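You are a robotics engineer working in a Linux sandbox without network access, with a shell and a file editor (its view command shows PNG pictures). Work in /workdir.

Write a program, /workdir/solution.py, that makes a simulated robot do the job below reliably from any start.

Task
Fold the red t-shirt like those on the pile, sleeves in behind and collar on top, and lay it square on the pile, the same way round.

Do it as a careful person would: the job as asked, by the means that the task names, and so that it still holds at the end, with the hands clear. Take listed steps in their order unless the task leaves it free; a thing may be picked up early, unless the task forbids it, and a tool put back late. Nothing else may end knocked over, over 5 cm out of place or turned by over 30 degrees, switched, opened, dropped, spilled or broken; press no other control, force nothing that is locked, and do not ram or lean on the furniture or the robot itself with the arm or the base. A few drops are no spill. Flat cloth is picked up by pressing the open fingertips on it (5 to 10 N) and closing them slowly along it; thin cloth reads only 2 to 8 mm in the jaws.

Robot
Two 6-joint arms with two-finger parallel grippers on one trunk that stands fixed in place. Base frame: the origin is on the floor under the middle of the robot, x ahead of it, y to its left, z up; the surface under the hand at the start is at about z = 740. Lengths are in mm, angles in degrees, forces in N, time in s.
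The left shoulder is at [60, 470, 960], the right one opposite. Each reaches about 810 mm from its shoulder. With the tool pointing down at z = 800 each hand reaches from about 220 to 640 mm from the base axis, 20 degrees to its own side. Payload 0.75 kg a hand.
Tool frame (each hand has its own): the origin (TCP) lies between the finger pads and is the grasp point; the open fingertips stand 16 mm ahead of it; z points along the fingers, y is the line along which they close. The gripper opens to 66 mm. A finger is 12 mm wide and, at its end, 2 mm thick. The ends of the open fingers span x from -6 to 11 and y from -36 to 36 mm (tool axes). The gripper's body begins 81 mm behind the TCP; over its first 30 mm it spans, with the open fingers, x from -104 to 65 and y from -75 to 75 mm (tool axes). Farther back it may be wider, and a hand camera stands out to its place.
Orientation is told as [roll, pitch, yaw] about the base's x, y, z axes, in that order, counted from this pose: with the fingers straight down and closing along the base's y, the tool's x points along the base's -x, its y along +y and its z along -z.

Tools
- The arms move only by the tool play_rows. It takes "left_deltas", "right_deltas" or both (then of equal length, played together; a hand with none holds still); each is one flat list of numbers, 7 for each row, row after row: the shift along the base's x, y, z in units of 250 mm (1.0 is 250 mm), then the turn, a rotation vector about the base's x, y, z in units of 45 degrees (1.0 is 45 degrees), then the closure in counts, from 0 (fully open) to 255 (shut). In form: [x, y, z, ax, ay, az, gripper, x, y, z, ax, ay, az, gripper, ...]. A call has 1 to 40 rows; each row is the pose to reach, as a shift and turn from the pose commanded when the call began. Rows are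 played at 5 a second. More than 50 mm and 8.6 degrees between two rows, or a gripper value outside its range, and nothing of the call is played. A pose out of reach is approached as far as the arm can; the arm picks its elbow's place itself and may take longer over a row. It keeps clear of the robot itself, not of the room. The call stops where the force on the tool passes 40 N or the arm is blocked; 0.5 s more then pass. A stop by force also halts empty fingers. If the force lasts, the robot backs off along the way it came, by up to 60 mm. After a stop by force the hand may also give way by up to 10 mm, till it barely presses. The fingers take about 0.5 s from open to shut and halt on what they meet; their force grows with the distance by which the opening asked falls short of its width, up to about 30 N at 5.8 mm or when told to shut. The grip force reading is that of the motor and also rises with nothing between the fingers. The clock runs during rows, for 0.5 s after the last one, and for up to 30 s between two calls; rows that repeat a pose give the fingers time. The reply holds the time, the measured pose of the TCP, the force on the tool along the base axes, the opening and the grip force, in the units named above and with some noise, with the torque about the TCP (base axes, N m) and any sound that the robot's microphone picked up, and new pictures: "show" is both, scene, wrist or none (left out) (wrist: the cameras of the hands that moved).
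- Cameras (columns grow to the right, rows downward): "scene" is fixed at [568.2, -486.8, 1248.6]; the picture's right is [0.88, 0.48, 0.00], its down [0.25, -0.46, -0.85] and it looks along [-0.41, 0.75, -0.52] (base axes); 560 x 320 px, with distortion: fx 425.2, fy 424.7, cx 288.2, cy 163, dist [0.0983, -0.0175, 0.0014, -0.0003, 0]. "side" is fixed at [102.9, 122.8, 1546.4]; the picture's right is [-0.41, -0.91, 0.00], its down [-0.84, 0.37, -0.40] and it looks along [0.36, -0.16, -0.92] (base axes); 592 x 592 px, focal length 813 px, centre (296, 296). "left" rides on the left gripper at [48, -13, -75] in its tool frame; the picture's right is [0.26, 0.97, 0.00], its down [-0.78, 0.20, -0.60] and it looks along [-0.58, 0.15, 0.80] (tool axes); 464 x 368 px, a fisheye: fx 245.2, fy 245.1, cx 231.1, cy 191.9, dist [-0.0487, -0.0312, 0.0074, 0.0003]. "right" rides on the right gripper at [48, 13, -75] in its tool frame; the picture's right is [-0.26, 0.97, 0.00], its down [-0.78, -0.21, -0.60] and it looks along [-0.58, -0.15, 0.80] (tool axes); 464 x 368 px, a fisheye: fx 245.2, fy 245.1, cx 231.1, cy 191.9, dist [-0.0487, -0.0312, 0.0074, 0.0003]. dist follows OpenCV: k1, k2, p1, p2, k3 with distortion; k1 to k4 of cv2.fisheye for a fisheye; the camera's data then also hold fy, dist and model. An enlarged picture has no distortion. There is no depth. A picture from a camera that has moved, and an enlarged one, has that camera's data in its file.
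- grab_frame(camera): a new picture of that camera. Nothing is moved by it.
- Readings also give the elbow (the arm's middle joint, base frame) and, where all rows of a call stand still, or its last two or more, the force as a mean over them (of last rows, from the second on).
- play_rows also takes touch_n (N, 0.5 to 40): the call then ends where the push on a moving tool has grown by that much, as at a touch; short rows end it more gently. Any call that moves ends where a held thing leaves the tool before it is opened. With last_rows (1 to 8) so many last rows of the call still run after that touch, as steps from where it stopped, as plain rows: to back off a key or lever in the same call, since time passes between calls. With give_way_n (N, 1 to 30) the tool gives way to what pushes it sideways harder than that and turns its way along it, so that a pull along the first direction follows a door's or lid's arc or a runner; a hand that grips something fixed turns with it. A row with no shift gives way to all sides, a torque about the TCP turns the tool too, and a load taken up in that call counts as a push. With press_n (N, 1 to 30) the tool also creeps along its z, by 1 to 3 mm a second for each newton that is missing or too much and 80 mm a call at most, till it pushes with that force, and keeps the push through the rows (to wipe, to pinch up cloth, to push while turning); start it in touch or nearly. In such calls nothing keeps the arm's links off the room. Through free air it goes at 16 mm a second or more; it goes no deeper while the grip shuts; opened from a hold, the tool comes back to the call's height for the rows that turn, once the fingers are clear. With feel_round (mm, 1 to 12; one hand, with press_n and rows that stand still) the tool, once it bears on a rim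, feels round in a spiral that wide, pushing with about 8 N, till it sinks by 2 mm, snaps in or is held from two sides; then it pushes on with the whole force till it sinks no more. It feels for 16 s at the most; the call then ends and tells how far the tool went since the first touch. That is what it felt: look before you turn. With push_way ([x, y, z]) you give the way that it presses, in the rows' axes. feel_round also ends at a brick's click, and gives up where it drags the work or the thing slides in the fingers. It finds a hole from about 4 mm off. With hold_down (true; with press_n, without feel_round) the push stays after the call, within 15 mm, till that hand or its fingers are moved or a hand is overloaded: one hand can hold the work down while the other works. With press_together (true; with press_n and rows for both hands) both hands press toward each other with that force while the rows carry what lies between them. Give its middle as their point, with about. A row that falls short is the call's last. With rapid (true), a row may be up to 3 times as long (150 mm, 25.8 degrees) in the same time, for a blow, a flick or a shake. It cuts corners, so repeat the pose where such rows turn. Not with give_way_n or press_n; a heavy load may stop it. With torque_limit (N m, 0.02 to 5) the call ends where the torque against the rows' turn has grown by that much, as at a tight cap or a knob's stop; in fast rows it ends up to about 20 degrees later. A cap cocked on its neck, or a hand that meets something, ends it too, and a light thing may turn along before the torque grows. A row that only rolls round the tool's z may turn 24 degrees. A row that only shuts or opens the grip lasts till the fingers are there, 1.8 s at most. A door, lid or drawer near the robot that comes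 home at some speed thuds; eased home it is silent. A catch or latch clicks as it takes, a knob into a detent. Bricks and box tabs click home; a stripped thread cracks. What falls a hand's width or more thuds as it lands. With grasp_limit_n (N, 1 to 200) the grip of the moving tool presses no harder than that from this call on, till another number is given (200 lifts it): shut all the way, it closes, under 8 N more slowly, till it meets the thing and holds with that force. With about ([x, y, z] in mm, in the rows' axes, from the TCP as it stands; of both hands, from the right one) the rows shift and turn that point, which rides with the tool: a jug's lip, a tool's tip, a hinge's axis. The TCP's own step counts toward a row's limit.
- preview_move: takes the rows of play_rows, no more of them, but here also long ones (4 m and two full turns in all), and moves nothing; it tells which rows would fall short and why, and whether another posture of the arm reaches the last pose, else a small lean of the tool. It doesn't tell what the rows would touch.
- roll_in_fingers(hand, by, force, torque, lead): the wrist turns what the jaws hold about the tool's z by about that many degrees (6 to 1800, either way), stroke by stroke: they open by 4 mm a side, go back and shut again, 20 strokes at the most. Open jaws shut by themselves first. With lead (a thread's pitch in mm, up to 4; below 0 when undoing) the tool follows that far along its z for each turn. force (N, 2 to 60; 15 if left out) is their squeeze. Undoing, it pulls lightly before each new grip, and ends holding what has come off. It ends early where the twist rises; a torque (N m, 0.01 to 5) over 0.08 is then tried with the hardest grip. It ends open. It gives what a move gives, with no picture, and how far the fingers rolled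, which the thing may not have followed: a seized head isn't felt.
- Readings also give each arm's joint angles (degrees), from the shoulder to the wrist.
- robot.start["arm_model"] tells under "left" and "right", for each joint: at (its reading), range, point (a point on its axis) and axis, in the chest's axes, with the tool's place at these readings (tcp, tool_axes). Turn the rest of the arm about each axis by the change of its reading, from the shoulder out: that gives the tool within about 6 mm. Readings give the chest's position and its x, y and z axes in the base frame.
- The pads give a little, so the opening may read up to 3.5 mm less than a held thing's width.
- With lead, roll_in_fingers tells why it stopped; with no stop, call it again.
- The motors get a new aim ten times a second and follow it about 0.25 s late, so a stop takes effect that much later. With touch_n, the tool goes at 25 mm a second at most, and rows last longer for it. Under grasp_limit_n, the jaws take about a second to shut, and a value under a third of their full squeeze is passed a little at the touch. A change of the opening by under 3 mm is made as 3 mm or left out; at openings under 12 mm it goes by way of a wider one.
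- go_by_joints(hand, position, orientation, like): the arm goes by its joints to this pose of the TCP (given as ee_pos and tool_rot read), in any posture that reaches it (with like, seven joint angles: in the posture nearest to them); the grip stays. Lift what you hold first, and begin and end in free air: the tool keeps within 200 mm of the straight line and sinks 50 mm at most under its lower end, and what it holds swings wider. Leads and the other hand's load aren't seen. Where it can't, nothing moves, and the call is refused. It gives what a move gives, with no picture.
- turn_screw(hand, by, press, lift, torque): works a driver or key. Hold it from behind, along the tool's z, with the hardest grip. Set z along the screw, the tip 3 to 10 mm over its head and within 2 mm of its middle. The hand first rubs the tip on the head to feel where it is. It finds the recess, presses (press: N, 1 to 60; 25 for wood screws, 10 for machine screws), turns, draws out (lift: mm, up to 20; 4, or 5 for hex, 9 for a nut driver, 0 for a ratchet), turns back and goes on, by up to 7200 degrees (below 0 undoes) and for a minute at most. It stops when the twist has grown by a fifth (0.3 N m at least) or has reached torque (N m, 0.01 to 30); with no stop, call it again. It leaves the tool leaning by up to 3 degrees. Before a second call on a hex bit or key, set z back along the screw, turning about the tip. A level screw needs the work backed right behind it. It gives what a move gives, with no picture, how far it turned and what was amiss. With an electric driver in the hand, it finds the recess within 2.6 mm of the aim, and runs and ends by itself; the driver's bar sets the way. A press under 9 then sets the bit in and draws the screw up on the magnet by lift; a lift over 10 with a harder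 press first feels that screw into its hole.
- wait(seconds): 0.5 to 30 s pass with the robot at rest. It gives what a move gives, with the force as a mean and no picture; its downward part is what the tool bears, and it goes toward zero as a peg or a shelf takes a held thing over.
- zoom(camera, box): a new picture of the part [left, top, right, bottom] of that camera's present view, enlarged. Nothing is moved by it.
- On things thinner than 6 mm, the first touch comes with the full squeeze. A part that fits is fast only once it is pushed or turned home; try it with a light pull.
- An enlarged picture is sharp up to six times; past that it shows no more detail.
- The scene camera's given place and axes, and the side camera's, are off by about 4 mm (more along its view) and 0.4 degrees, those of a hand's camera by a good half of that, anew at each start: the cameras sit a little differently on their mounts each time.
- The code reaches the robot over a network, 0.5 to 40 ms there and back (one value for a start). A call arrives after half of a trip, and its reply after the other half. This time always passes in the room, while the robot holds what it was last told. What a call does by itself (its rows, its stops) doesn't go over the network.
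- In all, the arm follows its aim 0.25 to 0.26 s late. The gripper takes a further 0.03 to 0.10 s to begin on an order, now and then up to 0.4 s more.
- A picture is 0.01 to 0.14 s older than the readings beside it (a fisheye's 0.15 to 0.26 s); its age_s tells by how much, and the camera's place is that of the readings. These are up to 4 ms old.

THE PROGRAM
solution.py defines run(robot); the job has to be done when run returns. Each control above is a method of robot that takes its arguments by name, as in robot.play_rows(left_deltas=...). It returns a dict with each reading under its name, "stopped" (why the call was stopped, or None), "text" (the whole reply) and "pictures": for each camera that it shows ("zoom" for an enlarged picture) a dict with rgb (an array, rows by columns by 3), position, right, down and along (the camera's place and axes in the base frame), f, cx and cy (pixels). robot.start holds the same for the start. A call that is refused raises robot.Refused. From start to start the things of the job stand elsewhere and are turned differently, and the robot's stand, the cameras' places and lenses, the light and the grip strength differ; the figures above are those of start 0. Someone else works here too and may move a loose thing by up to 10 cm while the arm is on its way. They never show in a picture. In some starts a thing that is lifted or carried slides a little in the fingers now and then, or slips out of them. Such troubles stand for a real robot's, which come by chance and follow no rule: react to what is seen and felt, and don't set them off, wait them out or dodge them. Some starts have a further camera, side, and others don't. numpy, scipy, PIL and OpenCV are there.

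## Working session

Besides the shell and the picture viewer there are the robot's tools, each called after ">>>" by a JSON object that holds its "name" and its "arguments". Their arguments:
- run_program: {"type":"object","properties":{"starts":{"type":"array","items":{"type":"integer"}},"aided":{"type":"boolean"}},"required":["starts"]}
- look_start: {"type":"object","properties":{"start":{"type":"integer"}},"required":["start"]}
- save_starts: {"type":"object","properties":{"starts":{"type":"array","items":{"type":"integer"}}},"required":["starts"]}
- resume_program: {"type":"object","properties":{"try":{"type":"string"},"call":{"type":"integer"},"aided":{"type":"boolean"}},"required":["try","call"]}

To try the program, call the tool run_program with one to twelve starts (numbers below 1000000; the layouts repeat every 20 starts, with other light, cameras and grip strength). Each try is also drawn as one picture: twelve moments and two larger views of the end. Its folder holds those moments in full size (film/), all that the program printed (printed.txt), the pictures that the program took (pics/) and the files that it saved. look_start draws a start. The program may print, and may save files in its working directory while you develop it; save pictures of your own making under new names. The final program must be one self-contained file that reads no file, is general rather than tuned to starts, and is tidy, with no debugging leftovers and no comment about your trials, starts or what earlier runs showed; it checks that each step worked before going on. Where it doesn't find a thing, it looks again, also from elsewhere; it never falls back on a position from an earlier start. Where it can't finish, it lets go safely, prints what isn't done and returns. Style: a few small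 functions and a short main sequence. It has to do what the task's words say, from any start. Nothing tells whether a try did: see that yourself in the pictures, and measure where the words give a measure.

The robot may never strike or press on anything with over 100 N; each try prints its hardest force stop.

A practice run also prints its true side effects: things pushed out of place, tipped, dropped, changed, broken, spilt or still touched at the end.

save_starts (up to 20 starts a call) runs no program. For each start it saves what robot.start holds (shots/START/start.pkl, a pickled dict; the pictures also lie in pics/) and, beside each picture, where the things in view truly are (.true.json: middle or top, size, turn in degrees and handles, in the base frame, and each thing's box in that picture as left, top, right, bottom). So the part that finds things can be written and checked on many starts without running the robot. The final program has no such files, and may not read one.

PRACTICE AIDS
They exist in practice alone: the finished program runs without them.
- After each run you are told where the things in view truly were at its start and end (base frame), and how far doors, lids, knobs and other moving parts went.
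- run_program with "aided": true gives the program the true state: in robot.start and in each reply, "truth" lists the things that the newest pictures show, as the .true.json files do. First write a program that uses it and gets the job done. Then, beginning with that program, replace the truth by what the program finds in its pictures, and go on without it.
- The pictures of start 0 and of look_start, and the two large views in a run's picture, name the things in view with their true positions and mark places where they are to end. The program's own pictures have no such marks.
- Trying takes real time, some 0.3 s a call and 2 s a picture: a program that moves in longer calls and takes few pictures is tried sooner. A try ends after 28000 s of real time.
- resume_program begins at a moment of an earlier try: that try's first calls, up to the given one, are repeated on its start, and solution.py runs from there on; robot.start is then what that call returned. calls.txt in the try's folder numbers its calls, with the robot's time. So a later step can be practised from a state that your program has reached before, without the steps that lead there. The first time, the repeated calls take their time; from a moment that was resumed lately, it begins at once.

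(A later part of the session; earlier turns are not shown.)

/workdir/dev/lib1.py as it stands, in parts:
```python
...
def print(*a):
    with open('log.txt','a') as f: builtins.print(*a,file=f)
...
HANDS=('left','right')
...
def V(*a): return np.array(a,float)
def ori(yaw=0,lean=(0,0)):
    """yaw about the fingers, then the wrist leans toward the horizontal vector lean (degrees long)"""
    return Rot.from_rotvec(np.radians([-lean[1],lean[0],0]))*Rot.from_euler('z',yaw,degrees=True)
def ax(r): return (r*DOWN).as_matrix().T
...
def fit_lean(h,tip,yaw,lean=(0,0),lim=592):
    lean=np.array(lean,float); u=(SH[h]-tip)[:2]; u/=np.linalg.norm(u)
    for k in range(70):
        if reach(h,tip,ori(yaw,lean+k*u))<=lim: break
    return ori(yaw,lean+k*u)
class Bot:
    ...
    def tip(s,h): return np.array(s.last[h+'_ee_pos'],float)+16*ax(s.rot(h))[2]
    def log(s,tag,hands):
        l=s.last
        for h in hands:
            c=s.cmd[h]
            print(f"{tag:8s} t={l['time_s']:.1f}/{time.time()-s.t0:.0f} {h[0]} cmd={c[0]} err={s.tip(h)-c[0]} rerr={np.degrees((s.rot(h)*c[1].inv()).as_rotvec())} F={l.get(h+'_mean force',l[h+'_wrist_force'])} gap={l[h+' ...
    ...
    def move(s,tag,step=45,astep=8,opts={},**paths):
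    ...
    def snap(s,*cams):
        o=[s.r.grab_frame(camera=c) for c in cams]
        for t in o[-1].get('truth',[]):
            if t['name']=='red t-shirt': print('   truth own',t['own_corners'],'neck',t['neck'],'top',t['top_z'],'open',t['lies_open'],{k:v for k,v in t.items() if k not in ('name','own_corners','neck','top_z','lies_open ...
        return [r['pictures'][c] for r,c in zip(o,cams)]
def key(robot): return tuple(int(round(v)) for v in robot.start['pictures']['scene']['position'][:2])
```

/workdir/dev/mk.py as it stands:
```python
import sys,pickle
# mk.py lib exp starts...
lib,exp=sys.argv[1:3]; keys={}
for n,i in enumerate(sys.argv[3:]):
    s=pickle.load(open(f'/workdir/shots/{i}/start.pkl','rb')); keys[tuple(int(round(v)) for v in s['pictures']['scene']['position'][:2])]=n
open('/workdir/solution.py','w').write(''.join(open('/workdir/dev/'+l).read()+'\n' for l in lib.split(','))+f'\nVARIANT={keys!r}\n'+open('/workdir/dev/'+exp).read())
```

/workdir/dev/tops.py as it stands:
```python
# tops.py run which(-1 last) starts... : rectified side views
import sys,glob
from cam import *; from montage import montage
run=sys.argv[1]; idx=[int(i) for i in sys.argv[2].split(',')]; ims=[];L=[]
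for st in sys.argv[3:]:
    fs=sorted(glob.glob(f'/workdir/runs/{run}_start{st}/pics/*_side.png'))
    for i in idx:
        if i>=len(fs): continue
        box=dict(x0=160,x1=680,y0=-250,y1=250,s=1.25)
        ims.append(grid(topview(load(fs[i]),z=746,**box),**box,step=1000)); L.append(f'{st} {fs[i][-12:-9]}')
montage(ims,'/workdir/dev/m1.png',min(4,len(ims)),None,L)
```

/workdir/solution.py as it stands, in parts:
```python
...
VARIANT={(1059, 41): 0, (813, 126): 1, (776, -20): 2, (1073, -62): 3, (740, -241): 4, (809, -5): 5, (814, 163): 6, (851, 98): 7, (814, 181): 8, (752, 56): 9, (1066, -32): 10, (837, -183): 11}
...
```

View /workdir/dev/m1.png

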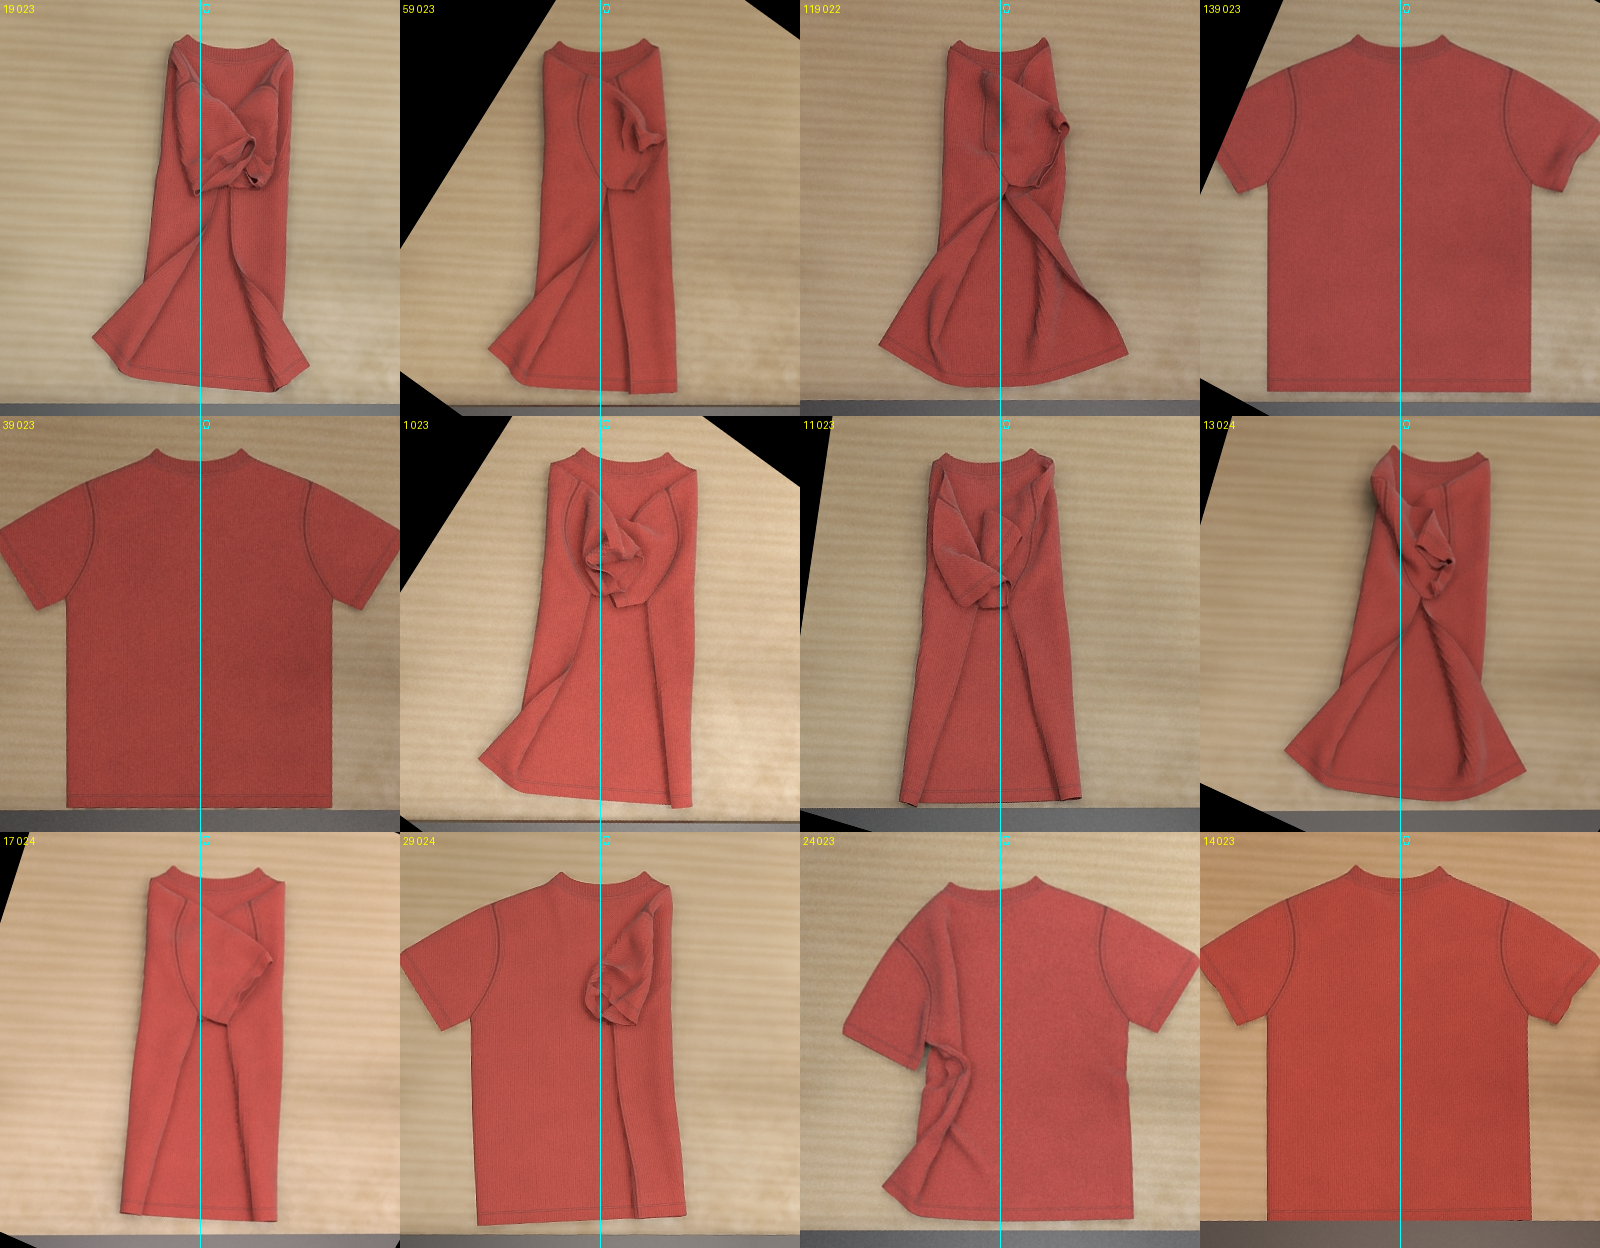

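View /workdir/dev/m2.png

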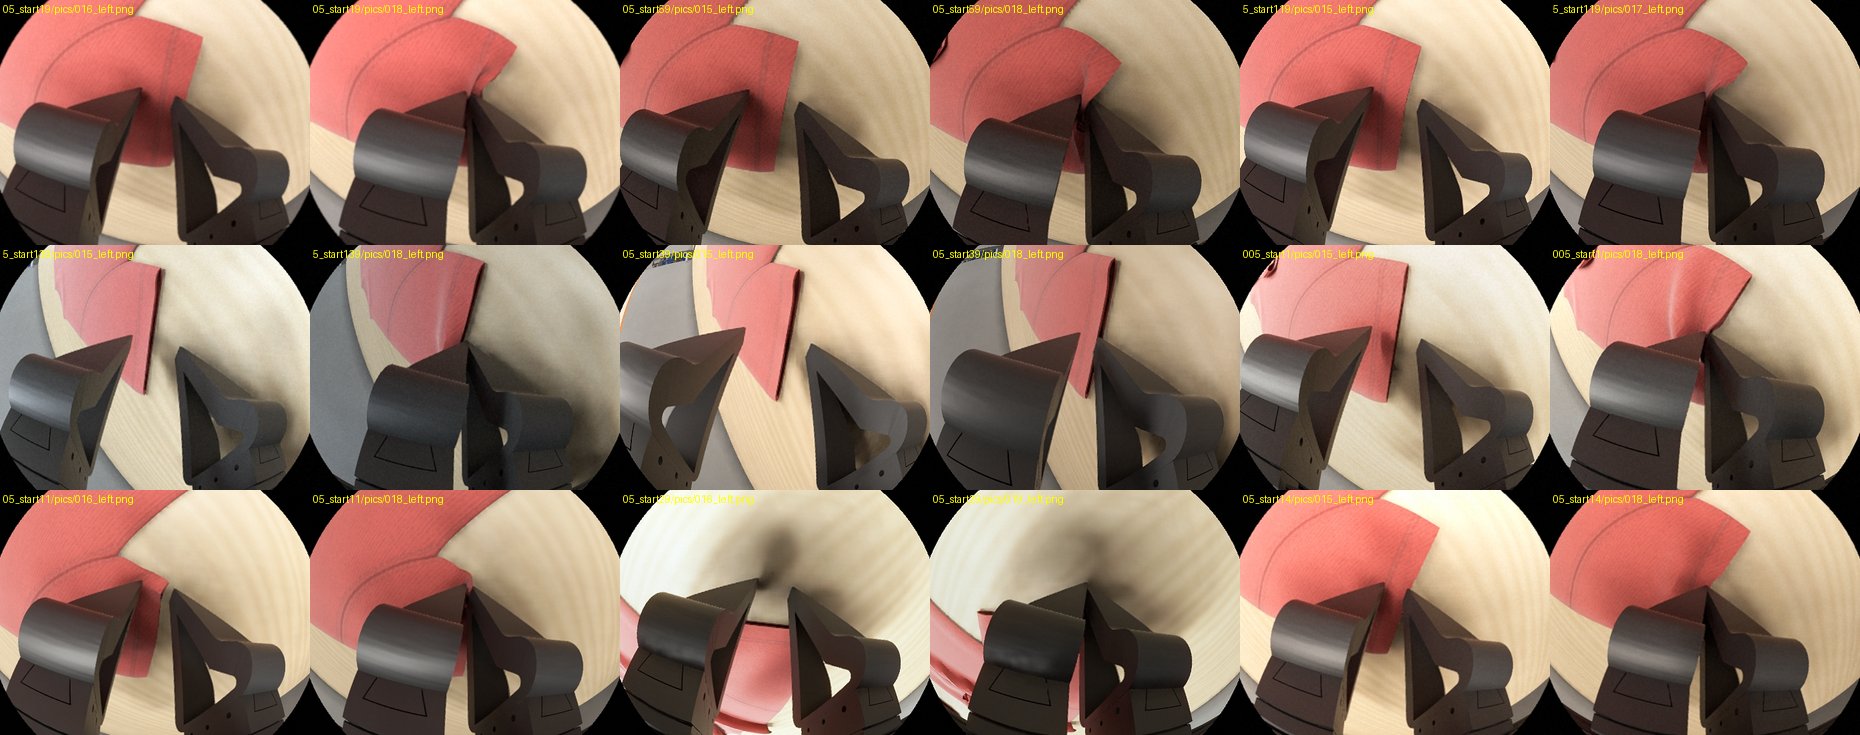

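```bash
cd /workdir/runs; for s in 139 39 1; do echo == $s; grep -E "^(above|slide|close|press|   >>)" 005_start$s/log.txt | cut -c1-260 | tail -7; done; for s in 19 59 119 11 13 17 29 24 14; do echo $s $(grep -E "^(press|close|fold)" 005_start$s/log.txt | sed -E 's/^(.).*F=\[[^,]*,[^,]*, ([^]]*)\] gap=([0-9.]*).*/\1:\2\/\3/'); done
```

```text
== 139
   >> ['stops so far: 1, the hardest at 42 N']
slide    t=18.9/94 l cmd=[502.1 200.8 739.6] err=[-24.2  34.6  16.5] rerr=[-1.  -0.1 -0.1] F=[-2.4, 0.8, 4.9] gap=29.6 STOP stopped in row 5 (left hand): the force on the tool passed its limit at 48 N (the readings are from after the stop); the commanded pose 
   >> ['stops so far: 2, the hardest at 48 N', 'stopped in row 5 (left hand): the force on the tool passed its limit at 48 N (the readings are from after the stop); the commanded pose is now the measured one']
close    t=20.4/110 l cmd=[497. 210. 733.] err=[-3.1 13.2 12.1] rerr=[-0.3 -0.7  0.1] F=[-0.1, -0.7, 1.0] gap=0.0 STOP stopped in row 5 (left hand): the force on the tool passed its limit at 40 N (the readings are from after the stop); the commanded pose is no
   >> ['stops so far: 3, the hardest at 48 N', 'stopped in row 5 (left hand): the force on the tool passed its limit at 40 N (the readings are from after the stop); the commanded pose is now the measured one']
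   >> ['stops so far: 3, the hardest at 48 N']
   >> ['stops so far: 3, the hardest at 48 N']
== 39
   >> ['stops so far: 2, the hardest at 47 N']
slide    t=19.6/59 l cmd=[507.8 205.8 746. ] err=[-30.8  24.2  18.3] rerr=[-1.8  0.4 -0.6] F=[-1.0, 2.3, 4.5] gap=39.1 STOP stopped in row 5 (left hand): the force on the tool passed its limit at 47 N (the readings are from after the stop); the commanded pose 
   >> ['stops so far: 3, the hardest at 47 N', 'stopped in row 5 (left hand): the force on the tool passed its limit at 47 N (the readings are from after the stop); the commanded pose is now the measured one']
close    t=20.8/62 l cmd=[502.7 215.1 733. ] err=[-17.1  15.2  27.4] rerr=[-1.4  0.6  0.7] F=[0.7, 0.0, 1.8] gap=10.0 STOP stopped in row 4 (left hand): the force on the tool passed its limit at 40 N (the readings are from after the stop); the commanded pose i
   >> ['stops so far: 4, the hardest at 47 N', 'stopped in row 4 (left hand): the force on the tool passed its limit at 40 N (the readings are from after the stop); the commanded pose is now the measured one']
   >> ['stops so far: 4, the hardest at 47 N']
   >> ['stops so far: 4, the hardest at 47 N']
== 1
   >> ['stops so far: 1, the hardest at 40 N']
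slide    t=18.6/129 l cmd=[502.  203.8 735.3] err=[-19.2  27.2  13.5] rerr=[-0.5  0.7 -0.1] F=[-1.6, 2.2, 4.1] gap=30.2 STOP stopped in row 6 (left hand): the force on the tool passed its limit at 40 N (the readings are from after the stop); the commanded pose
   >> ['stops so far: 2, the hardest at 40 N', 'stopped in row 6 (left hand): the force on the tool passed its limit at 40 N (the readings are from after the stop); the commanded pose is now the measured one']
close    t=20.2/149 l cmd=[495.4 215.7 733. ] err=[ 5.9  0.5 11.8] rerr=[-1.  -1.3  0.6] F=[-5.0, 3.1, 11.1] gap=1.8
   >> ['stops so far: 2, the hardest at 40 N']
   >> ['stops so far: 2, the hardest at 40 N']
   >> ['stops so far: 2, the hardest at 40 N']
19 p:17.7/19.9 c:16.52/2.3 f:1.5/2.0 p:19.7/20.3 c:18.89/2.0 f:2.4/2.0
59 p:13.3/29.7 c:12.95/2.3 f:1.1/2.3 p:19.0/30.4 c:14.7/4.0 f:2.8/2.3
119 p:17.8/29.0 c:14.13/5.6 f:1.3/2.8 p:16.6/30.1 c:15.34/3.1 f:1.2/2.8
11 p:18.9/19.7 c:17.66/3.8 f:2.4/3.5 p:18.8/19.4 c:17.12/2.2 f:2.5/2.2
13 p:18.4/20.0 c:18.16/8.5 f:1.6/3.1 p:18.2/20.2 c:17.36/3.4 f:4.1/3.2
17 p:18.1/19.1 c:17.79/2.5 f:1.8/2.2 p:19.0/19.6 c:17.28/3.6 f:3.6/3.3
29 p:20.2/22.1 c:18.93/2.8 f:5.4/2.5 p:20.4/21.0 c:17.38/0.0 f:3.8/0.0
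24 p:21.5/19.4 c:18.52/1.4 f:-2.6/0.0 p:15.5/19.8 c:14.78/2.8 f:1.0/2.2
14 p:19.1/13.4 c:17.22/0.0 f:1.2/0.0 p:19.9/14.3 c:17.97/0.0 f:1.4/0.0
```

```bash
cd /workdir; cut -c1-150 runs/005_start17/log.txt | head -12; cat > dev/vis1.py <<'E'
def project(pic, P):
    P=np.asarray(P,float)
    R=np.array([pic['right'],pic['down'],pic['along']],float)
    c=(P-np.asarray(pic['position'],float))@R.T
    z=c[...,2]; model=pic.get('model'); fx=pic['f']; fy=pic.get('fy',fx)
    if model=='fisheye':
        r=np.hypot(c[...,0],c[...,1])+1e-9
        th=np.arctan2(r,z); k=pic['dist']; t2=th*th
        d=th*(1+t2*(k[0]+t2*(k[1]+t2*(k[2]+t2*k[3]))))
        x=c[...,0]/r*d; y=c[...,1]/r*d; ok=th<1.2
    else:
        zz=np.maximum(z,1e-3); x=c[...,0]/zz; y=c[...,1]/zz; r2=x*x+y*y; ok=(z>1)&(r2<1.5)
        if model=='radial':
            k1,k2,p1,p2,k3=pic['dist']; g=1+r2*(k1+r2*(k2+r2*k3))
            x,y=x*g+2*p1*x*y+p2*(r2+2*x*x), y*g+p1*(r2+2*y*y)+2*p2*x*y
    u=fx*x+pic['cx']; v=fy*y+pic['cy']
    return np.stack([np.where(ok,u,-1e4),np.where(ok,v,-1e4)],-1)
def cloth_points(pic,z=743):
    X,Y=np.meshgrid(np.arange(150,720.),np.arange(-275,320.),indexing='ij')
    uv=project(pic,np.stack([X,Y,np.full_like(X,z)],-1)).astype(np.float32)-0.5
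    t=cv2.remap(cv2.GaussianBlur(np.ascontiguousarray(pic['rgb']),(3,3),0),uv[...,0],uv[...,1],cv2.INTER_LINEAR).astype(float)+4
    red=np.log(t[...,0]/t[...,1]); m=red>0.5*(np.median(red[200:300,250:300])+np.median(red[100:200,520:560]))
    n,lab,st,_=cv2.connectedComponentsWithStats(m.astype(np.uint8)); m=lab==1+np.argmax(st[1:,4])
    return np.stack([X[m],Y[m]],-1)
E
cat > dev/act1.py <<'E'
Z=741.
def sgn(h): return 1 if h=='right' else -1
def mir(h,p): p=np.array(p,float); p[1]*=sgn(h); return p
def Ry(a): return Rot.from_euler('y',a,degrees=True)
def Rx(a): return Rot.from_euler('x',a,degrees=True)
def Rz(a): return Rot.from_euler('z',a,degrees=True)
PARK={'left':[(V(330,340,1000),ori(),66)],'right':[(V(330,-340,1000),ori(),66)]}
def arc(h,p0,p1,yaw0,yaw1,lean0,lean1,n=10,hf=0.85,zend=10,hmin=0):
    p0=V(*p0,Z);p1=V(*p1,Z); r=np.linalg.norm(p1-p0)/2; out=[]
    for i in range(1,n+1):
        t=i/n; u=2*t-1
        p=p0+(p1-p0)*t+V(0,0,r*hf*(1-abs(u)**1.5)+zend*t)
        out.append((p,fit_lean(h,p,yaw0+(yaw1-yaw0)*t,np.array(lean0)*(1-t)+np.array(lean1)*t,lim=585),0))
    return out
def edge_pinch(b,G,depth=9,snap=True,high=110):
    """G: hand -> dict(e edge point, n inward normal, r, op, bite, stay); returns the grip points"""
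    P={h:V(*(g['e']+g['n']*(g['bite']-g['op']/2)),0) for h,g in G.items()}
    drop={h:abs(ax(g['r'])[1][2])*g['op']/2+abs(ax(g['r'])[0][2])*5 for h,g in G.items()}
    b.move('above',**{h:[(P[h]+V(0,0,Z+high),g['r'],g['op']),(P[h]+V(0,0,Z+16+drop[h]),None,None,3)] for h,g in G.items()})
    C={h:P[h]-(b.tip(h)-b.cmd[h][0])*V(1,1,0) for h in G}
    b.move('press',**{h:[(C[h]+V(0,0,Z-depth+drop[h]),None,None,3)] for h in G})
    if snap: b.snap(*G)
    S={h:V(*g['n'],0)*g['op']/2*g['stay']-V(0,0,abs(ax(g['r'])[1][2])*g['op']/2*0.7) for h,g in G.items()}
    b.move('close',**{h:[(b.cmd[h][0]+S[h],None,0,5),(None,None,0)] for h in G})
    if snap: b.snap(*G)
    return {h:(P[h]+S[h])[:2] for h in G}
def sweep(b,h,w,yaw,lean,dist=30,then=[]):
    q,r,_=b.cmd[h]; w=V(*w,0)
    b.move('open',**{h:[(q,r,24),(q+w*dist+V(0,0,8),fit_lean(h,q+w*dist,yaw,lean,lim=585),24,3),(q+w*dist*.6+V(0,0,100),None,24,2)]+then})
def mirror(p,a,c):
    d=(c-a)/np.linalg.norm(c-a); v=p-a; return a+2*d*(v@d)-v
def fold_hem(b,h,T,x=215,lean=18,diag=455,op=34,bite=22,stay=0.5,tilt=0,hf=0.7,F=92,dist=20):
    sg=sgn(h); e=T(mir(h,(x,-166))); n=V(0,sg); ln=V(lean,-sg*tilt)
    p=edge_pinch(b,{h:dict(e=e,n=n,r=ori(0,ln),op=op,bite=bite,stay=stay)})[h]
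    a=T(mir(h,(190,-F))); c=T(mir(h,(diag,-166))) if diag else a+V(100,0)
    p1=mirror(e+n*bite*.8,a,c); w=(p1-p)/np.linalg.norm(p1-p); p1=p1-w*6
    yaw=-2*np.degrees(np.arctan2(w[0],abs(w[1])))*sg
    b.move('fold',**{h:arc(h,p,p1,0,yaw,ln,(max(lean,10),0),hf=hf,n=8)})
    sweep(b,h,w,yaw,(max(lean,10),0),dist)
def fold_sleeve(b,h,T,s=0.5,op=28,bite=20,stay=0.5,hf=0.6,F=92,diag=0,dist=30,tilt=0):
    sg=sgn(h); e=T(mir(h,V(436,-205)+V(94,-52)*s)); n=mir(h,(0.484,0.875)); yaw=-29*sg; ln=-n*tilt
    p=edge_pinch(b,{h:dict(e=e,n=n,r=ori(yaw,ln),op=op,bite=bite,stay=stay)})[h]
    a=T(mir(h,(615,-F))); c=T(mir(h,(diag,-166))) if diag else a-V(100,0)
    p1=mirror(e+n*bite*.8,a,c); w=(p1-p)/np.linalg.norm(p1-p); p1=p1-w*14
    y1=-yaw-2*np.degrees(np.arctan2(w[0],abs(w[1])))*sg
    b.move('fold',**{h:arc(h,p,p1,yaw,y1,ln,(0,0),hf=hf,n=12,zend=14)})
    sweep(b,h,w,y1,(0,0),dist)
def frame(b):
    t=b.truth; c=V(*t['neck'][:2]); m=V(*t['centre'][:2])
    return lambda p: np.array(p)+c-V(624,0)
def half(b,op=40,bite=26,stay=1.0,tilt=8,x=24,th1=130,roll=True,hf=0.8,lean=18,zend=22):
    P=cloth_points(b.snap('side')[0]); x0=np.percentile(P[:,0],0.3); x1=P[:,0].max(); G={}; E={}
    for h in HANDS:
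        sg=sgn(h); edge=lambda xx: sg*np.percentile(sg*P[abs(P[:,0]-xx)<12,1],0.5)
        G[h]=dict(e=V(x0+x,edge(x0+x)),n=V(0,sg),r=Ry(lean)*Rx(sg*tilt),op=op,bite=bite,stay=stay); E[h]=edge(x1-27-x)
    print('strip',x0,x1,[G[h]['e'] for h in HANDS],E)
    p=edge_pinch(b,G); dy=(E['left']+E['right']-G['left']['e'][1]-G['right']['e'][1])/2
    paths={}
    for h in HANDS:
        sg=sgn(h); p0=V(*p[h],Z); p1=V(x1-27-x,p[h][1]+dy+sg*2,Z); r=(p1-p0)[0]/2; out=[]
        for t in np.linspace(0,1,25)[1:]:
            q=p0+(p1-p0)*t+V(0,0,r*hf*(1-abs(2*t-1)**2)+zend*t)
            if roll: o=Ry(np.interp(t,[0,.15,.85,1],[lean,30,165,180]))*Rx(sg*np.interp(t,[0,.08,.4,.6,1],[tilt,tilt+5,80,95,th1]))
            else: o=fit_lean(h,q,0,(lean*(1-t),0),585)
            out.append((q,o,0))
        paths[h]=out
    b.move('half1',**{h:paths[h][:12] for h in HANDS}); b.snap('scene','side')
    b.move('half2',**{h:paths[h][12:] for h in HANDS}); b.snap('side','right')
    b.move('open',**{h:[(None,None,22),(b.cmd[h][0]+(V(0,-sgn(h)*45,12) if roll else V(0,0,30)),None,22,4),(b.cmd[h][0]+V(-20,-sgn(h)*120,110),None,22)] for h in HANDS})
    b.snap('side','scene')
E
cat > dev/e4.py <<'E'
VAR=[({},{},{}),(dict(x=250,lean=0),{},dict(tilt=0)),(dict(diag=0),{},dict(tilt=15)),(dict(x=250,lean=0,diag=0),{},dict(stay=0.3)),
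     (dict(x=300,lean=0),{},dict(roll=False)),(dict(second=1,diag=0),dict(diag=300),{}),
     (dict(stay=1,tilt=6),dict(stay=1,tilt=4),dict(op=50,bite=36)),(dict(x=250,lean=0,stay=0),dict(stay=0),dict(x=45,lean=10)),(dict(x=230,lean=12,diag=600),dict(hf=0.8),dict(th1=150)),
     (dict(x=250,lean=0,diag=600,hf=1.0),dict(s=0.65),dict(op=32,bite=20)),(dict(x=230,lean=12,op=44,bite=30),dict(hf=0.45),dict(hf=0.65)),(dict(x=340,lean=0,diag=0),dict(s=0.65,hf=0.7),dict(hf=0.95))]
def run(robot):
    b=Bot(robot); hv,sv,fv=VAR[VARIANT[key(robot)]]; print(hv,sv,fv); hv=dict(hv); second=hv.pop('second',0)
    b.move('park',left=PARK['left']); b.truth=dict(neck=[624,0,742],centre=[421,0,742])
    for h in ('right','left'):
        for f,v in [(fold_hem,hv),(fold_sleeve,sv)][::-1 if second else 1]:
            f(b,h,frame(b),**v)
            b.move('park',**{h:PARK[h]}); b.snap('side')
    half(b,**fv)
E
python3 dev/mk.py lib1.py,vis1.py,act1.py e4.py 19 59 119 139 39 1 11 13 17 29 24 14
```

```text
{'ins': 14, 'op': 20, 'hf': 0.6}
park     t=1.6/2 l cmd=[ 330.  330. 1000.] err=[ 1.8 -7.3  1.7] rerr=[-0.2 -0.2 -0. ] F=[2.8, -1.3, 0.3] gap=66.0
above    t=3.9/4 r cmd=[ 489.8 -218.8  759. ] err=[-1.9 -1.5  3.6] rerr=[ 0.1 -0.5  0.5] F=[0.4, 0.5, 2.0] gap=20.2
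press    t=5.7/37 r cmd=[ 491.7 -217.2  725. ] err=[ 2.7  1.  15.2] rerr=[ 0.7 -1.4 -0.2] F=[-5.5, -3.6, 18.1] gap=19.1
   truth own [[190.0, -167.0, 742.0], [190.0, 166.0, 743.0], [536.0, 252.0, 743.0], [540.0, -248.0, 742.0]] neck [624.0, 0.0, 742.0] top 748.0 open 1.
close    t=11.6/132 r cmd=[ 491.7 -217.2  725. ] err=[ 4.5  2.5 14.7] rerr=[ 1.  -1.8 -0.3] F=[-2.1, -1.45, 17.79] gap=2.5
   truth own [[191.0, -168.0, 742.0], [190.0, 165.0, 743.0], [536.0, 252.0, 743.0], [537.0, -251.0, 744.0]] neck [624.0, 0.0, 742.0] top 750.0 open 1.
fold     t=14.8/178 r cmd=[489.8  34.8 751. ] err=[-0.1 -3.1 -2.1] rerr=[ 0.3  0.7 -0.3] F=[-1.8, -2.1, 1.8] gap=2.2
   truth own [[198.0, -87.0, 749.0], [190.0, 165.0, 742.0], [536.0, 252.0, 742.0], [535.0, 35.0, 776.0]] neck [623.0, 1.0, 742.0] top 777.0 open 0.77 
open     t=19.0/209 r cmd=[ 330. -330. 1000.] err=[-1.6  1.9  3.2] rerr=[0.7 0.  0.1] F=[2.8, 2.2, 0.4] gap=66.0
   truth own [[199.0, -87.0, 748.0], [191.0, 165.0, 742.0], [536.0, 252.0, 742.0], [526.0, 65.0, 759.0]] neck [624.0, 0.0, 742.0] top 766.0 open 0.78 
above    t=21.3/214 l cmd=[489.8 218.8 759. ] err=[-1.   2.9  6.7] rerr=[-0.2 -0.5 -0. ] F=[0.5, 0.2, 1.1] gap=19.5
```

>>> {"name": "run_program", "arguments": {"starts": [19,59,119,139,39,1,11,13,17,29,24,14], "aided": true}}

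```text
start 19: the program ran to its end; ended at 73 s after 54 calls; force stops 0; side effects: none; picture: runs/006_start19/film.png
truly, at the start (base frame, mm): red t-shirt middle [421.0, 0.0, 742.0], its own corners (two of the hem, then the upper outer ends) [[189.0, -167.0, 742.0], [190.0, 166.0, 742.0], [536.0, 252.0, 743.0], [536.0, -253.0, 743.0]], the middle of its top edge [624.0, 0.0, 742.0], 100% lying open; folded red t-shirt middle [374.0, -435.0, 792.0], turned -108.0 degrees; folded red t-shirt middle [379.0, -434.0, 771.0], turned -107.0 degrees; folded red t-shirt middle [372.0, -437.0, 750.0], turned -110.0 degrees
truly, at the end (base frame, mm): red t-shirt middle [490.0, -1.0, 753.0], its own corners (two of the hem, then the upper outer ends) [[556.0, -78.0, 749.0], [554.0, 78.0, 752.0], [526.0, -35.0, 761.0], [487.0, 9.0, 756.0]], the middle of its top edge [611.0, -1.0, 742.0], 30% lying open; folded red t-shirt middle [374.0, -435.0, 792.0], turned -108.0 degrees; folded red t-shirt middle [379.0, -434.0, 771.0], turned -107.0 degrees; folded red t-shirt middle [372.0, -437.0, 750.0], turned -110.0 degrees

start 59: the program ran to its end; ended at 69 s after 54 calls; force stops 0; side effects: none; picture: runs/006_start59/film.png
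truly, at the start (base frame, mm): red t-shirt middle [421.0, 0.0, 742.0], its own corners (two of the hem, then the upper outer ends) [[189.0, -167.0, 742.0], [190.0, 166.0, 742.0], [536.0, 252.0, 743.0], [536.0, -253.0, 743.0]], the middle of its top edge [624.0, 0.0, 742.0], 100% lying open; folded red t-shirt middle [374.0, -435.0, 792.0], turned -108.0 degrees; folded red t-shirt middle [379.0, -434.0, 771.0], turned -107.0 degrees; folded red t-shirt middle [372.0, -437.0, 750.0], turned -110.0 degrees
truly, at the end (base frame, mm): red t-shirt middle [491.0, -13.0, 752.0], its own corners (two of the hem, then the upper outer ends) [[566.0, -82.0, 750.0], [564.0, 73.0, 748.0], [523.0, -66.0, 752.0], [492.0, -4.0, 757.0]], the middle of its top edge [612.0, -24.0, 742.0], 31% lying open; folded red t-shirt middle [374.0, -435.0, 792.0], turned -108.0 degrees; folded red t-shirt middle [379.0, -434.0, 771.0], turned -107.0 degrees; folded red t-shirt middle [372.0, -437.0, 750.0], turned -110.0 degrees

start 119: the program ran to its end; ended at 73 s after 54 calls; force stops 0; side effects: none; picture: runs/006_start119/film.png
truly, at the start (base frame, mm): red t-shirt middle [421.0, 0.0, 742.0], its own corners (two of the hem, then the upper outer ends) [[189.0, -167.0, 742.0], [190.0, 166.0, 742.0], [536.0, 252.0, 743.0], [536.0, -253.0, 743.0]], the middle of its top edge [624.0, 0.0, 742.0], 100% lying open; folded red t-shirt middle [374.0, -435.0, 792.0], turned -108.0 degrees; folded red t-shirt middle [379.0, -434.0, 771.0], turned -107.0 degrees; folded red t-shirt middle [372.0, -437.0, 750.0], turned -110.0 degrees
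truly, at the end (base frame, mm): red t-shirt middle [485.0, -4.0, 752.0], its own corners (two of the hem, then the upper outer ends) [[558.0, -80.0, 750.0], [562.0, 48.0, 757.0], [488.0, -34.0, 750.0], [484.0, 16.0, 754.0]], the middle of its top edge [607.0, -6.0, 742.0], 30% lying open; folded red t-shirt middle [374.0, -435.0, 792.0], turned -108.0 degrees; folded red t-shirt middle [379.0, -434.0, 771.0], turned -107.0 degrees; folded red t-shirt middle [372.0, -437.0, 750.0], turned -110.0 degrees

start 139: the program ran to its end; ended at 70 s after 54 calls; force stops 0; side effects: none; picture: runs/006_start139/film.png
truly, at the start (base frame, mm): red t-shirt middle [421.0, 0.0, 742.0], its own corners (two of the hem, then the upper outer ends) [[189.0, -167.0, 742.0], [190.0, 166.0, 742.0], [536.0, 252.0, 743.0], [536.0, -253.0, 743.0]], the middle of its top edge [624.0, 0.0, 742.0], 100% lying open; folded red t-shirt middle [374.0, -435.0, 792.0], turned -108.0 degrees; folded red t-shirt middle [379.0, -434.0, 771.0], turned -107.0 degrees; folded red t-shirt middle [372.0, -437.0, 750.0], turned -110.0 degrees
truly, at the end (base frame, mm): red t-shirt middle [490.0, -7.0, 752.0], its own corners (two of the hem, then the upper outer ends) [[576.0, -79.0, 746.0], [558.0, 82.0, 753.0], [490.0, -29.0, 753.0], [488.0, 12.0, 750.0]], the middle of its top edge [611.0, -14.0, 742.0], 31% lying open; folded red t-shirt middle [374.0, -435.0, 792.0], turned -108.0 degrees; folded red t-shirt middle [379.0, -434.0, 771.0], turned -107.0 degrees; folded red t-shirt middle [372.0, -437.0, 750.0], turned -110.0 degrees

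start 39: the program ran to its end; ended at 65 s after 54 calls; force stops 1, the hardest at 40 N; side effects: none; picture: runs/006_start39/film.png
truly, at the start (base frame, mm): red t-shirt middle [421.0, 0.0, 742.0], its own corners (two of the hem, then the upper outer ends) [[189.0, -167.0, 742.0], [190.0, 166.0, 742.0], [536.0, 252.0, 743.0], [536.0, -253.0, 743.0]], the middle of its top edge [624.0, 0.0, 742.0], 100% lying open; folded red t-shirt middle [374.0, -435.0, 792.0], turned -108.0 degrees; folded red t-shirt middle [379.0, -434.0, 771.0], turned -107.0 degrees; folded red t-shirt middle [372.0, -437.0, 750.0], turned -110.0 degrees
truly, at the end (base frame, mm): red t-shirt middle [513.0, -8.0, 753.0], its own corners (two of the hem, then the upper outer ends) [[562.0, -90.0, 780.0], [609.0, 93.0, 771.0], [523.0, -51.0, 756.0], [513.0, 35.0, 752.0]], the middle of its top edge [621.0, 5.0, 742.0], 29% lying open; folded red t-shirt middle [374.0, -435.0, 792.0], turned -108.0 degrees; folded red t-shirt middle [379.0, -434.0, 771.0], turned -107.0 degrees; folded red t-shirt middle [372.0, -437.0, 750.0], turned -110.0 degrees

start 1: the program ran to its end; ended at 69 s after 54 calls; force stops 0; side effects: none; picture: runs/006_start1/film.png
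truly, at the start (base frame, mm): red t-shirt middle [421.0, 0.0, 742.0], its own corners (two of the hem, then the upper outer ends) [[189.0, -167.0, 742.0], [190.0, 166.0, 742.0], [536.0, 252.0, 743.0], [536.0, -253.0, 743.0]], the middle of its top edge [624.0, 0.0, 742.0], 100% lying open; folded red t-shirt middle [376.0, -444.0, 792.0], turned -85.0 degrees; folded red t-shirt middle [383.0, -434.0, 771.0], turned -84.0 degrees; folded red t-shirt middle [378.0, -443.0, 750.0], turned -86.0 degrees
truly, at the end (base frame, mm): red t-shirt middle [476.0, -18.0, 751.0], its own corners (two of the hem, then the upper outer ends) [[585.0, -97.0, 753.0], [341.0, -59.0, 750.0], [474.0, 19.0, 760.0], [459.0, -6.0, 751.0]], the middle of its top edge [615.0, -5.0, 742.0], 40% lying open; folded red t-shirt middle [376.0, -444.0, 792.0], turned -85.0 degrees; folded red t-shirt middle [383.0, -434.0, 771.0], turned -84.0 degrees; folded red t-shirt middle [378.0, -443.0, 750.0], turned -86.0 degrees

start 11: the program ran to its end; ended at 69 s after 54 calls; force stops 0; side effects: none; picture: runs/006_start11/film.png
truly, at the start (base frame, mm): red t-shirt middle [421.0, 0.0, 742.0], its own corners (two of the hem, then the upper outer ends) [[190.0, -167.0, 742.0], [190.0, 166.0, 742.0], [536.0, 252.0, 743.0], [536.0, -252.0, 743.0]], the middle of its top edge [624.0, 0.0, 742.0], 100% lying open; folded red t-shirt middle [404.0, -440.0, 792.0], turned -63.0 degrees; folded red t-shirt middle [406.0, -437.0, 771.0], turned -62.0 degrees; folded red t-shirt middle [405.0, -446.0, 750.0], turned -64.0 degrees
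truly, at the end (base frame, mm): red t-shirt middle [504.0, -21.0, 751.0], its own corners (two of the hem, then the upper outer ends) [[563.0, -110.0, 753.0], [603.0, 75.0, 750.0], [535.0, -51.0, 757.0], [544.0, -2.0, 751.0]], the middle of its top edge [624.0, -36.0, 742.0], 34% lying open; folded red t-shirt middle [404.0, -440.0, 792.0], turned -63.0 degrees; folded red t-shirt middle [406.0, -437.0, 771.0], turned -62.0 degrees; folded red t-shirt middle [405.0, -446.0, 750.0], turned -64.0 degrees

start 13: the program ran to its end; ended at 90 s after 54 calls; force stops 0; side effects: none; picture: runs/006_start13/film.png
truly, at the start (base frame, mm): red t-shirt middle [421.0, 0.0, 742.0], its own corners (two of the hem, then the upper outer ends) [[189.0, -167.0, 742.0], [190.0, 166.0, 742.0], [536.0, 252.0, 743.0], [536.0, -253.0, 743.0]], the middle of its top edge [624.0, 0.0, 742.0], 100% lying open; folded red t-shirt middle [386.0, -448.0, 792.0], turned -65.0 degrees; folded red t-shirt middle [389.0, -445.0, 771.0], turned -64.0 degrees; folded red t-shirt middle [387.0, -453.0, 750.0], turned -66.0 degrees
truly, at the end (base frame, mm): red t-shirt middle [492.0, -23.0, 753.0], its own corners (two of the hem, then the upper outer ends) [[513.0, -110.0, 753.0], [557.0, 57.0, 750.0], [517.0, -67.0, 755.0], [512.0, 16.0, 751.0]], the middle of its top edge [610.0, -34.0, 742.0], 31% lying open; folded red t-shirt middle [386.0, -448.0, 792.0], turned -65.0 degrees; folded red t-shirt middle [389.0, -445.0, 771.0], turned -64.0 degrees; folded red t-shirt middle [387.0, -453.0, 750.0], turned -66.0 degrees

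start 17: the program ran to its end; ended at 67 s after 54 calls; force stops 0; side effects: none; picture: runs/006_start17/film.png
truly, at the start (base frame, mm): red t-shirt middle [421.0, 0.0, 742.0], its own corners (two of the hem, then the upper outer ends) [[189.0, -167.0, 742.0], [190.0, 166.0, 742.0], [536.0, 252.0, 743.0], [536.0, -253.0, 743.0]], the middle of its top edge [624.0, 0.0, 742.0], 100% lying open; folded red t-shirt middle [462.0, -462.0, 792.0], turned -107.0 degrees; folded red t-shirt middle [467.0, -461.0, 771.0], turned -106.0 degrees; folded red t-shirt middle [460.0, -464.0, 750.0], turned -109.0 degrees
truly, at the end (base frame, mm): red t-shirt middle [485.0, -9.0, 753.0], its own corners (two of the hem, then the upper outer ends) [[578.0, -105.0, 752.0], [534.0, 122.0, 743.0], [500.0, -2.0, 772.0], [500.0, 11.0, 758.0]], the middle of its top edge [613.0, -2.0, 742.0], 34% lying open; folded red t-shirt middle [462.0, -462.0, 792.0], turned -107.0 degrees; folded red t-shirt middle [467.0, -461.0, 771.0], turned -106.0 degrees; folded red t-shirt middle [460.0, -464.0, 750.0], turned -109.0 degrees

start 29: the program ran to its end; ended at 74 s after 54 calls; force stops 0; side effects: none; picture: runs/006_start29/film.png
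truly, at the start (base frame, mm): red t-shirt middle [421.0, 0.0, 742.0], its own corners (two of the hem, then the upper outer ends) [[189.0, -167.0, 742.0], [190.0, 166.0, 742.0], [536.0, 252.0, 743.0], [536.0, -253.0, 743.0]], the middle of its top edge [624.0, 0.0, 742.0], 100% lying open; folded red t-shirt middle [342.0, -442.0, 792.0], turned -74.0 degrees; folded red t-shirt middle [347.0, -434.0, 771.0], turned -73.0 degrees; folded red t-shirt middle [344.0, -439.0, 750.0], turned -76.0 degrees
truly, at the end (base frame, mm): red t-shirt middle [488.0, -35.0, 751.0], its own corners (two of the hem, then the upper outer ends) [[419.0, 15.0, 764.0], [568.0, 34.0, 750.0], [541.0, -75.0, 764.0], [535.0, -36.0, 754.0]], the middle of its top edge [629.0, -72.0, 742.0], 38% lying open; folded red t-shirt middle [342.0, -442.0, 792.0], turned -74.0 degrees; folded red t-shirt middle [347.0, -434.0, 771.0], turned -73.0 degrees; folded red t-shirt middle [344.0, -439.0, 750.0], turned -76.0 degrees

start 24: the program ran to its end; ended at 69 s after 54 calls; force stops 0; side effects: none; picture: runs/006_start24/film.png
truly, at the start (base frame, mm): red t-shirt middle [421.0, 0.0, 742.0], its own corners (two of the hem, then the upper outer ends) [[189.0, -167.0, 742.0], [190.0, 166.0, 742.0], [536.0, 252.0, 743.0], [536.0, -253.0, 743.0]], the middle of its top edge [624.0, 0.0, 742.0], 100% lying open; folded red t-shirt middle [390.0, -422.0, 792.0], turned -117.0 degrees; folded red t-shirt middle [395.0, -416.0, 771.0], turned -116.0 degrees; folded red t-shirt middle [387.0, -419.0, 750.0], turned -119.0 degrees
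truly, at the end (base frame, mm): red t-shirt middle [487.0, 3.0, 753.0], its own corners (two of the hem, then the upper outer ends) [[559.0, -87.0, 751.0], [589.0, 77.0, 753.0], [530.0, -16.0, 749.0], [501.0, 10.0, 760.0]], the middle of its top edge [606.0, -1.0, 742.0], 31% lying open; folded red t-shirt middle [390.0, -422.0, 792.0], turned -117.0 degrees; folded red t-shirt middle [395.0, -416.0, 771.0], turned -116.0 degrees; folded red t-shirt middle [387.0, -419.0, 750.0], turned -119.0 degrees

start 14: the program ran to its end; ended at 68 s after 54 calls; force stops 0; side effects: none; picture: runs/006_start14/film.png
truly, at the start (base frame, mm): red t-shirt middle [421.0, 0.0, 742.0], its own corners (two of the hem, then the upper outer ends) [[189.0, -167.0, 742.0], [190.0, 166.0, 742.0], [536.0, 252.0, 743.0], [536.0, -253.0, 743.0]], the middle of its top edge [624.0, 0.0, 742.0], 100% lying open; folded red t-shirt middle [442.0, -400.0, 792.0], turned -114.0 degrees; folded red t-shirt middle [447.0, -396.0, 771.0], turned -113.0 degrees; folded red t-shirt middle [439.0, -397.0, 750.0], turned -115.0 degrees
truly, at the end (base frame, mm): red t-shirt middle [498.0, -41.0, 751.0], its own corners (two of the hem, then the upper outer ends) [[548.0, -111.0, 768.0], [624.0, 23.0, 750.0], [514.0, -87.0, 750.0], [451.0, -240.0, 742.0]], the middle of its top edge [621.0, -41.0, 742.0], 40% lying open; folded red t-shirt middle [442.0, -400.0, 792.0], turned -114.0 degrees; folded red t-shirt middle [447.0, -396.0, 771.0], turned -113.0 degrees; folded red t-shirt middle [439.0, -397.0, 750.0], turned -115.0 degrees
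```

```bash
cd /workdir/dev; sed -i 's/min(4,len(ims))/6 if len(ims)>12 else min(4,len(ims))/; s/s=1.25/s=1.6 if len(idx)>1 else 1.25/' tops.py; python3 tops.py 006 1,2,4 19 59 119 139 39 1 11 13 17 29 24 14; cp m1.png m2.png;  python3 tops.py 006 -1 19 59 119 139 39 1 11 13 17 29 24 14
```

```text
(no output)
```

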